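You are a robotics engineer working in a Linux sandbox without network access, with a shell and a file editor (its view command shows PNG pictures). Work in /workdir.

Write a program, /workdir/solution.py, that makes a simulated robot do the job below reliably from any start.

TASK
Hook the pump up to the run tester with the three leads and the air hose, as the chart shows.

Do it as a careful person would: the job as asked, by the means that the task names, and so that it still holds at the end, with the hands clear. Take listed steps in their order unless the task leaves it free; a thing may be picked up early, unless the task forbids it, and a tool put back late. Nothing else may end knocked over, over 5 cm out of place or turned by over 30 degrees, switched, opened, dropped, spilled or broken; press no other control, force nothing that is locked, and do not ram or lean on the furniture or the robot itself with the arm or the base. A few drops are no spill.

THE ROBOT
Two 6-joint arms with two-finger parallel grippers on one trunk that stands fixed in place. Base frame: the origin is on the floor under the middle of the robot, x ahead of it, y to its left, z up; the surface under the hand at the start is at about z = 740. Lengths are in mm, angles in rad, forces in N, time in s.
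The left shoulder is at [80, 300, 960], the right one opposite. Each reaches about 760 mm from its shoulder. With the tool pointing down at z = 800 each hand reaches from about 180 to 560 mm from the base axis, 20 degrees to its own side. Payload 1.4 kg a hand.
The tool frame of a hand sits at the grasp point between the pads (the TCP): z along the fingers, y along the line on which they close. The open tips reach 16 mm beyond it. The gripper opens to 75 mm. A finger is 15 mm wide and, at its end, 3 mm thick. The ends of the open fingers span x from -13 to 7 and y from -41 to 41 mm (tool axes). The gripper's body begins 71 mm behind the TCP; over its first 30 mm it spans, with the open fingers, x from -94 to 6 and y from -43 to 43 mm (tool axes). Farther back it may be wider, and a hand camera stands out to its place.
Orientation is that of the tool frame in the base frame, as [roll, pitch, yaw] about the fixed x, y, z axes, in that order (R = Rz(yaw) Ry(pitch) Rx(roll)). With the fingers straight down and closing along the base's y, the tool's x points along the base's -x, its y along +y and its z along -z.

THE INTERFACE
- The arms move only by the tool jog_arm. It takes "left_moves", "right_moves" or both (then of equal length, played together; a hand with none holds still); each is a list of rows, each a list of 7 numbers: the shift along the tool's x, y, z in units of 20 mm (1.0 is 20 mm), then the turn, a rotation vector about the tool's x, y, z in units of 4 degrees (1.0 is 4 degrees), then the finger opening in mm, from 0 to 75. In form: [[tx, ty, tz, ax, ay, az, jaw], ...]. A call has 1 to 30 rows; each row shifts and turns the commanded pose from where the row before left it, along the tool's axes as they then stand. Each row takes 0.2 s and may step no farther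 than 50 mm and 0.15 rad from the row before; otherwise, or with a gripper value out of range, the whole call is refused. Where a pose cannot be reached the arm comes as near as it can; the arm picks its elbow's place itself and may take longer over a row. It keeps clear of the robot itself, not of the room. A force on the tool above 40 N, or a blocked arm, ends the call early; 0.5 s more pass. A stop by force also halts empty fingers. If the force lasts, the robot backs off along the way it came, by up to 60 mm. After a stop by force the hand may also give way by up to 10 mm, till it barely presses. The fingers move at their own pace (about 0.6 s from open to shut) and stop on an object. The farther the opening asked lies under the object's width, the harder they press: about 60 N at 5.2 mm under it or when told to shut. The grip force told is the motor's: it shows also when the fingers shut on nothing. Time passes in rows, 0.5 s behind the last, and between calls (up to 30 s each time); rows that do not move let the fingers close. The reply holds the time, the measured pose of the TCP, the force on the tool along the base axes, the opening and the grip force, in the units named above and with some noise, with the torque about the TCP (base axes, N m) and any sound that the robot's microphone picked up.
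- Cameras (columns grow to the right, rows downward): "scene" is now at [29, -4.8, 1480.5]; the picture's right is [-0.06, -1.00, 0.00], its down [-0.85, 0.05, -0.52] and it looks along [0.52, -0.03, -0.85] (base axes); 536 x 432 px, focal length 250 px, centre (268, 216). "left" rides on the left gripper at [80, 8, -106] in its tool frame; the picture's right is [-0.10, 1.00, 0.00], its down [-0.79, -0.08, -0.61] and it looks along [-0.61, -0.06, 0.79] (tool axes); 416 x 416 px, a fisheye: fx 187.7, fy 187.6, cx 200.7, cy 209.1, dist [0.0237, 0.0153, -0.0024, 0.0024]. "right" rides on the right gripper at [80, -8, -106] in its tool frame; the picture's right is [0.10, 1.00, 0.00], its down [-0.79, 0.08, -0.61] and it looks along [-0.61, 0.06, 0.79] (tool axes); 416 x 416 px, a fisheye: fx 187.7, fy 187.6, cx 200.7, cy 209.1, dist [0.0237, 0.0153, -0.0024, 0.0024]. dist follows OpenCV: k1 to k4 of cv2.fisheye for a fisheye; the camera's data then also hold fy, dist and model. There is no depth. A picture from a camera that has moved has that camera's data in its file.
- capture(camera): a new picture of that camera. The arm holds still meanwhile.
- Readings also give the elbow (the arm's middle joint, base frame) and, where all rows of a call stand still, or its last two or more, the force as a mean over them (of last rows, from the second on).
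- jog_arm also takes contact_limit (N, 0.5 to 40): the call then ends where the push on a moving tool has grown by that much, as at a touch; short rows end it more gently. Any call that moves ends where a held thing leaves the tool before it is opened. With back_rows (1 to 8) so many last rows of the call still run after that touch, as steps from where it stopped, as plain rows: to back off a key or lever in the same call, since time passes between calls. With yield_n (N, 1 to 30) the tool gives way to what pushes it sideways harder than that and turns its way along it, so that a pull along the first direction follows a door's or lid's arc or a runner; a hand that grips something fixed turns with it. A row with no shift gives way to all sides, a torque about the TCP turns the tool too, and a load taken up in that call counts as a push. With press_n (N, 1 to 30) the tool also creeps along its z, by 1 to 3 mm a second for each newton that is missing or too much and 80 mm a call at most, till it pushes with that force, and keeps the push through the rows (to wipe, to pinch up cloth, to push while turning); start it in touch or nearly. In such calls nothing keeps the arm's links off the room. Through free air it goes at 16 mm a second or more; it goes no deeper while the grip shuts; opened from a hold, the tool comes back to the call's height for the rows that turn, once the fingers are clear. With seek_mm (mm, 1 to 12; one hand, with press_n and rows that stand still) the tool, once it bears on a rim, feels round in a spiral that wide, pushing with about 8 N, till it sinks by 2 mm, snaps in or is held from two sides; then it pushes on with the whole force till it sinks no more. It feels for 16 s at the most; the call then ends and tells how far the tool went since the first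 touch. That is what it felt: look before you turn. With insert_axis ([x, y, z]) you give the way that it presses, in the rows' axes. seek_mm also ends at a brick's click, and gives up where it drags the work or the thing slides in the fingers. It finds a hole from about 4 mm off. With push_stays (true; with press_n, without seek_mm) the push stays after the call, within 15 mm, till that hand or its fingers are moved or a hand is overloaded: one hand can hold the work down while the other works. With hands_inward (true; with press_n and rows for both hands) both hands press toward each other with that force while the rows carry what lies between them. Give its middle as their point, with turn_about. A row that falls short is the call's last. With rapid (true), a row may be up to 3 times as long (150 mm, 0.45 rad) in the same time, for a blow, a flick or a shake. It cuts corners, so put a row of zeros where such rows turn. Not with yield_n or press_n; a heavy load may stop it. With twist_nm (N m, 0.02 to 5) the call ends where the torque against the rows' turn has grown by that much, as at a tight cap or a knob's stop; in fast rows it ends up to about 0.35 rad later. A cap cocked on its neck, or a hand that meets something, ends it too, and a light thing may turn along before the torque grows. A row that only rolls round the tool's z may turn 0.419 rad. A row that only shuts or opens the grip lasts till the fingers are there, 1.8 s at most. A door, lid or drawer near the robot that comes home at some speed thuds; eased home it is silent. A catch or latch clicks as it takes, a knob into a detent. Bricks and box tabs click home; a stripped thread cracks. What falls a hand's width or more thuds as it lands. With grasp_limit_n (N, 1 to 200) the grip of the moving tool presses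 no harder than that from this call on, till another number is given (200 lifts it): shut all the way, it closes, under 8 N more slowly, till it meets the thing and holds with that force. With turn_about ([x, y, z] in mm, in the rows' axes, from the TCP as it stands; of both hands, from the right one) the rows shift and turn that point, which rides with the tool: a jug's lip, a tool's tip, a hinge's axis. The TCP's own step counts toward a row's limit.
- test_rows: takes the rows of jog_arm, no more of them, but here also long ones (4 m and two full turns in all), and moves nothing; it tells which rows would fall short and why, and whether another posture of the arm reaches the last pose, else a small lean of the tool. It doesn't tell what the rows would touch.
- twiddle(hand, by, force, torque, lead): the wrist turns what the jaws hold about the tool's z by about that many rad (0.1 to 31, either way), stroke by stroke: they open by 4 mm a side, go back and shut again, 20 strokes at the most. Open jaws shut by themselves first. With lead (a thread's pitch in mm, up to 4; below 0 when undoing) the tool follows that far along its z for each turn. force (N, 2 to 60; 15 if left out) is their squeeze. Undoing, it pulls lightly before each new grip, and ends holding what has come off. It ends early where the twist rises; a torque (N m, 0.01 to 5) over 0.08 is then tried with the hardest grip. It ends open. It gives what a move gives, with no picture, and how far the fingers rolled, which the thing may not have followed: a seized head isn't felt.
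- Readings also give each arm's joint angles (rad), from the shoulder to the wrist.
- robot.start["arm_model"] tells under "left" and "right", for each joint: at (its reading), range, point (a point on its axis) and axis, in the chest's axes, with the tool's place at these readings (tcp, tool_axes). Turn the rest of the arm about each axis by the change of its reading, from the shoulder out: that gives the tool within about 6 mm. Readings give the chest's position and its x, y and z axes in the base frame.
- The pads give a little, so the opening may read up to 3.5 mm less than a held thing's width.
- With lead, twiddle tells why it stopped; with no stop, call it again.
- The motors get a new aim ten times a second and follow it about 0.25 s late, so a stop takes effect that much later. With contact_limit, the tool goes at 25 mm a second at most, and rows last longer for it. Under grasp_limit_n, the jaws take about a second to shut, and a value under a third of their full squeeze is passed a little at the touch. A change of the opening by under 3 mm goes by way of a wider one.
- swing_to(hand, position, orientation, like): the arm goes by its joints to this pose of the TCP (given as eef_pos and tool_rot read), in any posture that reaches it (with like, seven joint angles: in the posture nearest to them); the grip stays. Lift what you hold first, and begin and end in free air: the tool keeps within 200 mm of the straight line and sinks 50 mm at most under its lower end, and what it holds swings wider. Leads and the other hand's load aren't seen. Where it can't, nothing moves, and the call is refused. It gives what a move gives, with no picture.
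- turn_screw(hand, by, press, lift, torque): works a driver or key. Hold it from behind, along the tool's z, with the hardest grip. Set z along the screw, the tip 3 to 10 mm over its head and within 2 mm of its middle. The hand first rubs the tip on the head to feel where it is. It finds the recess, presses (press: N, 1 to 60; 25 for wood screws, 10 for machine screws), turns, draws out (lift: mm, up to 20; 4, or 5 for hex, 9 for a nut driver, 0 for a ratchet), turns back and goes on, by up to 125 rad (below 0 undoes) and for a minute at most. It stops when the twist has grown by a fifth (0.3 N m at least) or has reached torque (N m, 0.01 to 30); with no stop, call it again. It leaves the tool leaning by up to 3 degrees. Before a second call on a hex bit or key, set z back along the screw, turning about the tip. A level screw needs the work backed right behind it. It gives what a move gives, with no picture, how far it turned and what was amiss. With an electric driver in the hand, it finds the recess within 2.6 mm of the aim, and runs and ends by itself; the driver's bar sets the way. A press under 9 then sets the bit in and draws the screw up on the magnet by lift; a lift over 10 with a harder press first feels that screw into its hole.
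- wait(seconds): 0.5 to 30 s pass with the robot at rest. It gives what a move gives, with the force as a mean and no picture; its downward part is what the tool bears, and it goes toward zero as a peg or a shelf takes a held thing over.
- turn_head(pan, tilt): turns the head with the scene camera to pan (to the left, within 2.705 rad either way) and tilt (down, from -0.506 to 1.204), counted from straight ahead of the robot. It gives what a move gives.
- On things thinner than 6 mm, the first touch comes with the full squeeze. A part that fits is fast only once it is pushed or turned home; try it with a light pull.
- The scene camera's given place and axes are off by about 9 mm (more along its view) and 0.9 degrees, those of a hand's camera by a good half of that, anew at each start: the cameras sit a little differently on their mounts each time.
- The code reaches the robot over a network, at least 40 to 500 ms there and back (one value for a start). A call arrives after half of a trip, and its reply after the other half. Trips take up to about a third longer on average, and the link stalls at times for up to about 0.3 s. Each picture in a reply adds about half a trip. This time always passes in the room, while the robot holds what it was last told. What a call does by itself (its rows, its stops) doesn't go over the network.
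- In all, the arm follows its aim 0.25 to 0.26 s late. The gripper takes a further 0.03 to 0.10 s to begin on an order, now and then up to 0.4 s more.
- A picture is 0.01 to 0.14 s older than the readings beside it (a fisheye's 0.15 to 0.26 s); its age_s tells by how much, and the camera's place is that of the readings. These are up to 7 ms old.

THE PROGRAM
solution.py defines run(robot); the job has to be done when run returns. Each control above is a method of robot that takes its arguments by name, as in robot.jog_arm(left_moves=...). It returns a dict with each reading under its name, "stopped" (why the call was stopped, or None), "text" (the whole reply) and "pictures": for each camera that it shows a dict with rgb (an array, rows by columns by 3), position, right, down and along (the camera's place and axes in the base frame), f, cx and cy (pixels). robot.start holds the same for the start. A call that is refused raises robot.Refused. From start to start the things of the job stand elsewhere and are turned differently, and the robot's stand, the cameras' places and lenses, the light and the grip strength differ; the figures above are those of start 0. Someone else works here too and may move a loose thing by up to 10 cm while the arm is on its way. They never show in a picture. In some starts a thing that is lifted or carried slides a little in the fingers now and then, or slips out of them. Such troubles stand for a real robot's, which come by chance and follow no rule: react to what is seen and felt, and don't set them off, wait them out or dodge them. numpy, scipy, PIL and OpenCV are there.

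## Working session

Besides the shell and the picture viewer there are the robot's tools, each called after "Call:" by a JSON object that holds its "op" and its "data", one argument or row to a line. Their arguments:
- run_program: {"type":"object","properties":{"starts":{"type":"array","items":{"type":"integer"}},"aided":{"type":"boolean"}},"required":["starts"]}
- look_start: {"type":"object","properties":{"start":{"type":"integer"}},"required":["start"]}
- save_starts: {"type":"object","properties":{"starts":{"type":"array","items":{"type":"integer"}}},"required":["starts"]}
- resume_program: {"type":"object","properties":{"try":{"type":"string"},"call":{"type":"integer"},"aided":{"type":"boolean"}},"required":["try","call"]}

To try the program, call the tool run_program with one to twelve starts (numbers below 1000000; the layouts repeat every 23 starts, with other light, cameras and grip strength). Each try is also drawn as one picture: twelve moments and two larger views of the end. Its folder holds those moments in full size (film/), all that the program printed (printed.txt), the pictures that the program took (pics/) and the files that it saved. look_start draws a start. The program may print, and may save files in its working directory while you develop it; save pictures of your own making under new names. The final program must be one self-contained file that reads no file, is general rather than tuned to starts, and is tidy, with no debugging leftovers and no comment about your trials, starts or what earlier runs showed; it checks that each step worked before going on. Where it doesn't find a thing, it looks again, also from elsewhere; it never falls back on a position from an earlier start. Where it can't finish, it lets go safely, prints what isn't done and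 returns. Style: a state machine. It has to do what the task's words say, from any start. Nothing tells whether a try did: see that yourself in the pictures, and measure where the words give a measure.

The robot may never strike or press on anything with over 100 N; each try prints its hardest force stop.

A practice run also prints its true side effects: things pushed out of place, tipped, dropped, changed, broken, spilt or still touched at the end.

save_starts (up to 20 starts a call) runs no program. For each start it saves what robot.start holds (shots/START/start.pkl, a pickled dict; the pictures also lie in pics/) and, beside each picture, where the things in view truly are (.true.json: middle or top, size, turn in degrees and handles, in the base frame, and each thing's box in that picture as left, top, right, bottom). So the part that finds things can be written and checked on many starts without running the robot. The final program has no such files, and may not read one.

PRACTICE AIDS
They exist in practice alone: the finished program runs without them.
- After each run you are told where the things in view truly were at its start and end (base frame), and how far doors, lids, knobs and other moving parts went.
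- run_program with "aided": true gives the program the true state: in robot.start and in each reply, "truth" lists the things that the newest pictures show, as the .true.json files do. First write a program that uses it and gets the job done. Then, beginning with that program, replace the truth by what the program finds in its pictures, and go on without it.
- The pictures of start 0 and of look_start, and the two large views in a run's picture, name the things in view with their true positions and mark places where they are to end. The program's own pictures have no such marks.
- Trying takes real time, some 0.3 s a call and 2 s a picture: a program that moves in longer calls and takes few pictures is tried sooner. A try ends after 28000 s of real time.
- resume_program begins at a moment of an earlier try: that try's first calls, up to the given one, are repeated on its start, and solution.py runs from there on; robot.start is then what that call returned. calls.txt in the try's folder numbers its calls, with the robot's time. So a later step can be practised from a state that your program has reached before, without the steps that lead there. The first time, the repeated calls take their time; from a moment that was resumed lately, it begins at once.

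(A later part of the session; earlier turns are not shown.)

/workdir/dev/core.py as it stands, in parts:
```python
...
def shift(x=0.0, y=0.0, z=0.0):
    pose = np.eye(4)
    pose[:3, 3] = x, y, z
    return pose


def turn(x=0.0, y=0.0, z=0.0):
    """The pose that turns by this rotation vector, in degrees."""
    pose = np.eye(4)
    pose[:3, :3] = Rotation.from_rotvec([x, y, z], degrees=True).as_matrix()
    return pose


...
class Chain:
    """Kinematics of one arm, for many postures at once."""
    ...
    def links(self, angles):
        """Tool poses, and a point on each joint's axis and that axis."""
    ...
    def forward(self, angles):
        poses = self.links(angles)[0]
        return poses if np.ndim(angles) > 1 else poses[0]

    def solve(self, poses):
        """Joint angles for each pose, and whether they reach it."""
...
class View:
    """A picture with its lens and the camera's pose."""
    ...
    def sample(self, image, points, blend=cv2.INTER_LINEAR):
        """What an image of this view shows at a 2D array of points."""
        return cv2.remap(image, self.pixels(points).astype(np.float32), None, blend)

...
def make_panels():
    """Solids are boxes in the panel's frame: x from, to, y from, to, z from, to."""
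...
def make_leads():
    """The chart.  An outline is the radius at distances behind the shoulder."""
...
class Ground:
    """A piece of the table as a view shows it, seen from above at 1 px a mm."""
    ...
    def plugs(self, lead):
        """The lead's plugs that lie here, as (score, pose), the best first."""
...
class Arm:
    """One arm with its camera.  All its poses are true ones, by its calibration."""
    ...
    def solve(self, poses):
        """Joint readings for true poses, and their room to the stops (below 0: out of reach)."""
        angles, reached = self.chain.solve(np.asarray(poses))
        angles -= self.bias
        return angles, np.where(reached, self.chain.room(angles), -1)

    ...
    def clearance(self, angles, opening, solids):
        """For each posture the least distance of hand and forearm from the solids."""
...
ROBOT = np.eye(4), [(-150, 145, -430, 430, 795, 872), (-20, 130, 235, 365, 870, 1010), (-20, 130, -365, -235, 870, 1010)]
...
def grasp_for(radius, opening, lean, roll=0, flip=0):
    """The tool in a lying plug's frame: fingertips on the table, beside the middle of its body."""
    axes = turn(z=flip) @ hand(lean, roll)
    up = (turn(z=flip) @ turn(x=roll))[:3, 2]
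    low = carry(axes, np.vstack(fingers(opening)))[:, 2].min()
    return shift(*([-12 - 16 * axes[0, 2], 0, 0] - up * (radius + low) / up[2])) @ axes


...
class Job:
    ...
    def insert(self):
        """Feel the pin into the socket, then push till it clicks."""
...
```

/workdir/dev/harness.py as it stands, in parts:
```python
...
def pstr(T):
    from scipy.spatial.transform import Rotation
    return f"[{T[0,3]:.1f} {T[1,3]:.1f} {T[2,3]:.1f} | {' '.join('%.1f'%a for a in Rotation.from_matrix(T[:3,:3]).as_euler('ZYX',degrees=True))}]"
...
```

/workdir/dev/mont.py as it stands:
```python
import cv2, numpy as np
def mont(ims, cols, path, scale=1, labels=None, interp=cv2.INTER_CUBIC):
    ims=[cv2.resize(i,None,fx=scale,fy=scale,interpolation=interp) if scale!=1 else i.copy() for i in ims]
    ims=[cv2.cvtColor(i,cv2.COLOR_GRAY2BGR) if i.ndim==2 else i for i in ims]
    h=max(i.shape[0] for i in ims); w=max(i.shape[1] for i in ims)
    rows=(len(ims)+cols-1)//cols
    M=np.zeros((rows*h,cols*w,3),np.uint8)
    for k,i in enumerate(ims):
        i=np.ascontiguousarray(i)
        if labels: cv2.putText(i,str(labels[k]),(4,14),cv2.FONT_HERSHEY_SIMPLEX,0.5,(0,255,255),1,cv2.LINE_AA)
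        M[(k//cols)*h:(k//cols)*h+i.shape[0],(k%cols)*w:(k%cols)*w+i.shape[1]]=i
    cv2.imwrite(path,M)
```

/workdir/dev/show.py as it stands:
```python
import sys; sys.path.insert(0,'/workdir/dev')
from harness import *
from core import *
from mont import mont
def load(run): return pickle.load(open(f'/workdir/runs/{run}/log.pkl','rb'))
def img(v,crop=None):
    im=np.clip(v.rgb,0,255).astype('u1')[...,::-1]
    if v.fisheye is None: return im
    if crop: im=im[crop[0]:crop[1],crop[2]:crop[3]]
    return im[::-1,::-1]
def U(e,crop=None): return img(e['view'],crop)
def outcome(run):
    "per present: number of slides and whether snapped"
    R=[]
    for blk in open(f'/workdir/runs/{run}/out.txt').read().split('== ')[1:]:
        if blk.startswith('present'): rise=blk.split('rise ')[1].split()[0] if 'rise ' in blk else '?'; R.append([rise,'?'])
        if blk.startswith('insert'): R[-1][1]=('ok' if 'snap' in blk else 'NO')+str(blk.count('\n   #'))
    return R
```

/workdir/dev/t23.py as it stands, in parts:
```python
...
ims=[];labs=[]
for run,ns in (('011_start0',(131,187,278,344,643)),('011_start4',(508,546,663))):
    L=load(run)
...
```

View /workdir/v/a.png

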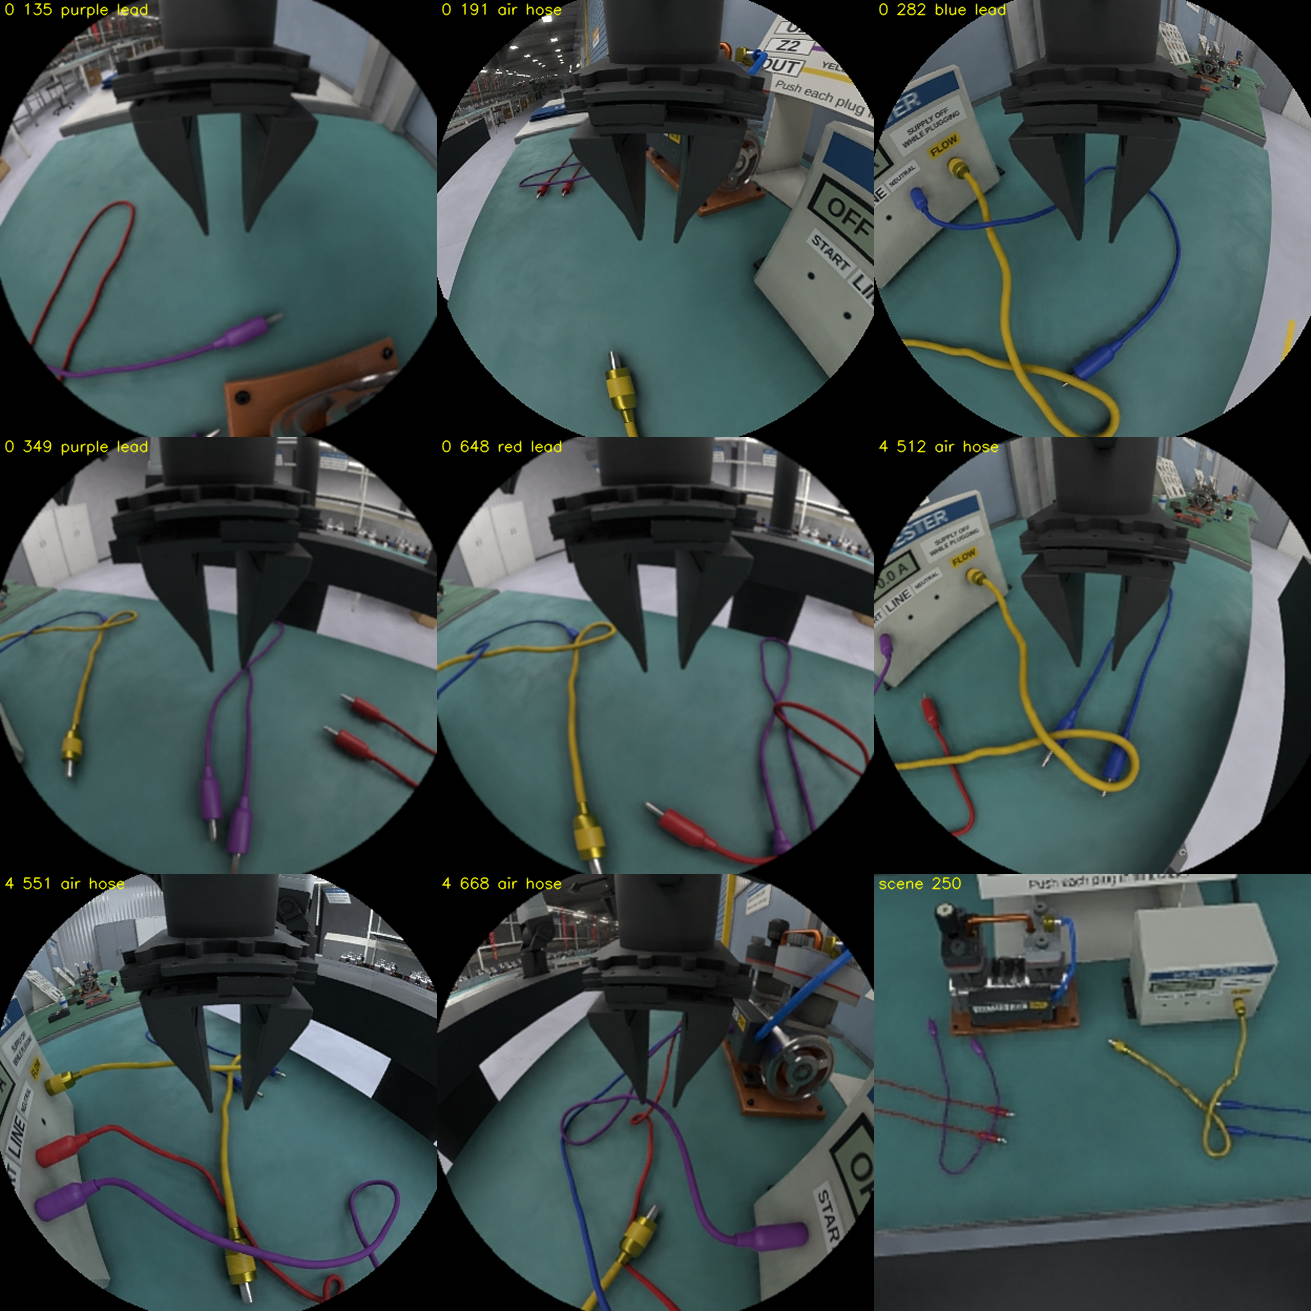

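```bash
cd /workdir; sed -n 5,22p runs/011_start4/out.txt | cut -c1-330; cat > dev/t24.py <<'E'
import sys; sys.path.insert(0,'/workdir/dev')
from show import *
L=load('011_start0'); leads=make_leads(); P=make_panels()
for n,c in ((135,(559,223)),(349,(481,48)),(648,(451,-62))):
    e=[e for e in L if e['n']==n][0]; v=e['view']; v.rgb=v.rgb.astype('f4'); v.free=v.free.astype('f4')
    lead=[l for l in leads if l.name==e['lead']][0]
    for sol in ([(p,q.solids) for p,q in zip(e['panels'],P)],[]):
        g=Ground(v,np.subtract(c,300),np.add(c,300),leads,sol); print(n,'open',g.open[300,300],[(round(s,2),pstr(p)) for s,p in g.plugs(lead)])
L=load('011_start4'); e=[e for e in L if e['n']>51 and e['plan']][0]
class R: start=pickle.load(open('/workdir/shots/4/start.pkl','rb'))
a=Arm(R,'left',P[0]); d=e['arms'][0]; a.bias=d['bias']
e0=[x for x in L if x['tag']=='inspect'][0]
goal=shift(374,104,746.5)@turn(z=-112)@grasp_for(6.5,24,47)
for h in (45,15,0):
    q,room=a.solve([shift(z=h)@goal]); T,pts,ax=a.chain.links(q+a.bias); print(h,q,room,pts[0,2:].round(),a.clearance(q,24,[(e['panels'][0],P[0].solids)]),a.clearance(q,24,[ROBOT]))
print(ax[0].round(2),e['panels'][0][:3,3])
E
python3 dev/t24.py; ls runs/011_start4/film
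```

```text
== survey #49 t=96 real=120 
  aim red lead [366.6 106.2 746.5 | -113.0 0.0 0.0] left
== inspect #50 t=96 real=123 red lead
  plan plug left cost -5 plug [374.1 104.6 746.5 | -112.0 0.0 0.0] open 24.0 lean 47 gx -23.7 -> 
== pick #53 t=106 real=133 red lead
   < 55 jog_arm {} ['the left forearm leant on something, up to 10 N']
   < 56 jog_arm {} ['the left forearm leant on something, up to 13 N', 'stops so far: 1', 'stopped in row 2 (left hand): the arm was blocked; the commanded pose is now the measured one']
pick: stopped in row 2 (left hand): the arm was blocked; the commanded pose is now the measured one
== recover #56 t=114 real=139 red lead
   < 57 jog_arm {} ['the left forearm leant on something, up to 6 N', 'stops so far: 1']
   < 58 jog_arm {} ['the left forearm leant on something, up to 6 N', 'stops so far: 1']
== survey #58 t=117 real=141 red lead
   < 59 jog_arm {} ['stops so far: 1']
   < 60 jog_arm {} ['stops so far: 1']
  aim red lead [325.8 123.6 746.5 | -112.0 0.0 0.0] left
== inspect #61 t=125 real=150 red lead
   < 62 jog_arm {} ['stops so far: 1']
  plan plug left cost -1 plug [329.3 118.0 746.5 | -113.0 0.0 0.0] open 24.0 lean 47 gx -23.7 -> 
135 open 0.07650265 []
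135 open 1.0 [(np.float64(0.82), '[565.9 222.5 746.5 | 17.0 0.0 0.0]')]
349 open 0.0 []
349 open 0.998831 [(np.float64(0.87), '[476.6 25.8 746.5 | 30.0 0.0 0.0]'), (np.float64(0.83), '[489.9 47.9 746.5 | 15.0 0.0 0.0]'), (np.float64(0.55), '[228.3 3.5 746.5 | -156.0 0.0 0.0]')]
648 open 0.0 []
648 open 1.0 [(np.float64(0.95), '[457.5 -63.3 746.5 | -102.0 0.0 0.0]')]
45 [[ 0.2  0.6  1.8  0.9  0.7 -1.8]] [0.3] [[ 232.  257. 1172.]
 [ 428.  208. 1020.]
 [ 455.  202.  941.]
 [ 408.  187.  923.]] [23.2] [146.3]
15 [[ 0.2  0.7  1.8  0.8  0.7 -1.8]] [0.3] [[ 247.  253. 1160.]
 [ 428.  208.  990.]
 [ 455.  202.  911.]
 [ 408.  187.  893.]] [23.2] [144.8]
0 [[ 0.2  0.8  1.8  0.7  0.7 -1.8]] [0.3] [[ 254.  251. 1153.]
 [ 428.  208.  975.]
 [ 455.  202.  896.]
 [ 408.  187.  878.]] [21.4] [144.3]
[[ 0.   0.  -1. ]
 [ 0.2  1.  -0. ]
 [ 0.2  1.  -0. ]
 [ 0.2  1.  -0. ]
 [ 1.  -0.2 -0.1]
 [ 0.3  0.7  0.7]] [485.9 175.7 798.8]
00_0s.png
01_78s.png
02_138s.png
03_258s.png
04_425s.png
05_580s.png
06_720s.png
07_871s.png
08_1041s.png
09_1273s.png
10_1360s.png
11_1487s.png
```

```bash
cd /workdir; cat > dev/t25.py <<'E'
import sys; sys.path.insert(0,'/workdir/dev')
from show import *
import glob
np.set_printoptions(precision=2)
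L,model,chest=pickle.load(open('/workdir/runs/012_start1/k.pkl','rb'))
ch=Chain(model['right'],np.array(chest))
D=np.array([(e['pose']-ch.forward(e['q']))[:3,3] for e in L if e['name']=='right']); print('drift mean',D.mean(0),'sd',D.std(0))
ims=[];labs=[]
for s in (2,5,7,13,19,0,18,22):
    st=pickle.load(open(f'/workdir/shots/{s}/start.pkl','rb'))
    import json
    f=glob.glob(f'/workdir/shots/{s}/pics/*scene.true.json')[0]; T=json.load(open(f)); T=T if isinstance(T,list) else [v for v in T.values() if isinstance(v,list)][0]
    from lib import PUMP
    px,py=PUMP[s]
    print(s,(px,py),[(t['name'][:4],[round(a) for a in t['centre'][:2]],t['yaw']) for t in T if 'plug' in t['name'] and t['centre'][0]>px-130])
    v=View(st['pictures']['scene']); x,y=np.mgrid[780:200:-2,560:-560:-2.]
    ims.append(np.clip(v.sample(v.rgb,np.stack([x,y,0*x+745],-1),cv2.INTER_CUBIC)*1.3,0,255).astype('u1')[...,::-1]); labs.append(s)
mont(ims,2,'/workdir/v/a.png',1.15,labs)
E
python3 dev/t25.py
```

```text
drift mean [-0.29 -0.02 -0.15] sd [0.32 0.28 0.28]
2 (587, 122) [('blue', [470, -120], 21.0), ('blue', [511, -105], 21.0), ('purp', [475, 234], 4.0)]
5 (587, 222) [('blue', [477, -47], 2.0), ('blue', [521, -45], 2.0), ('purp', [484, 372], 33.0)]
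7 (587, 222) [('purp', [484, 334], -34.0), ('hose', [464, -89], 11.0), ('hose', [508, -80], 11.0)]
13 (587, 272) [('purp', [504, 462], -29.0), ('purp', [543, 441], -28.0), ('hose', [469, -138], 0.0), ('hose', [513, -138], 0.0)]
19 (587, 122) [('purp', [459, 79], -7.0), ('purp', [503, 74], -7.0), ('hose', [472, -147], -7.0), ('hose', [517, -148], 0.0)]
0 (587, 72) [('purp', [567, 249], 30.0), ('purp', [605, 270], 30.0)]
18 (587, 72) [('purp', [481, 175], -15.0)]
22 (587, 122) [('purp', [498, 93], 10.0), ('hose', [488, -186], 8.0)]
```

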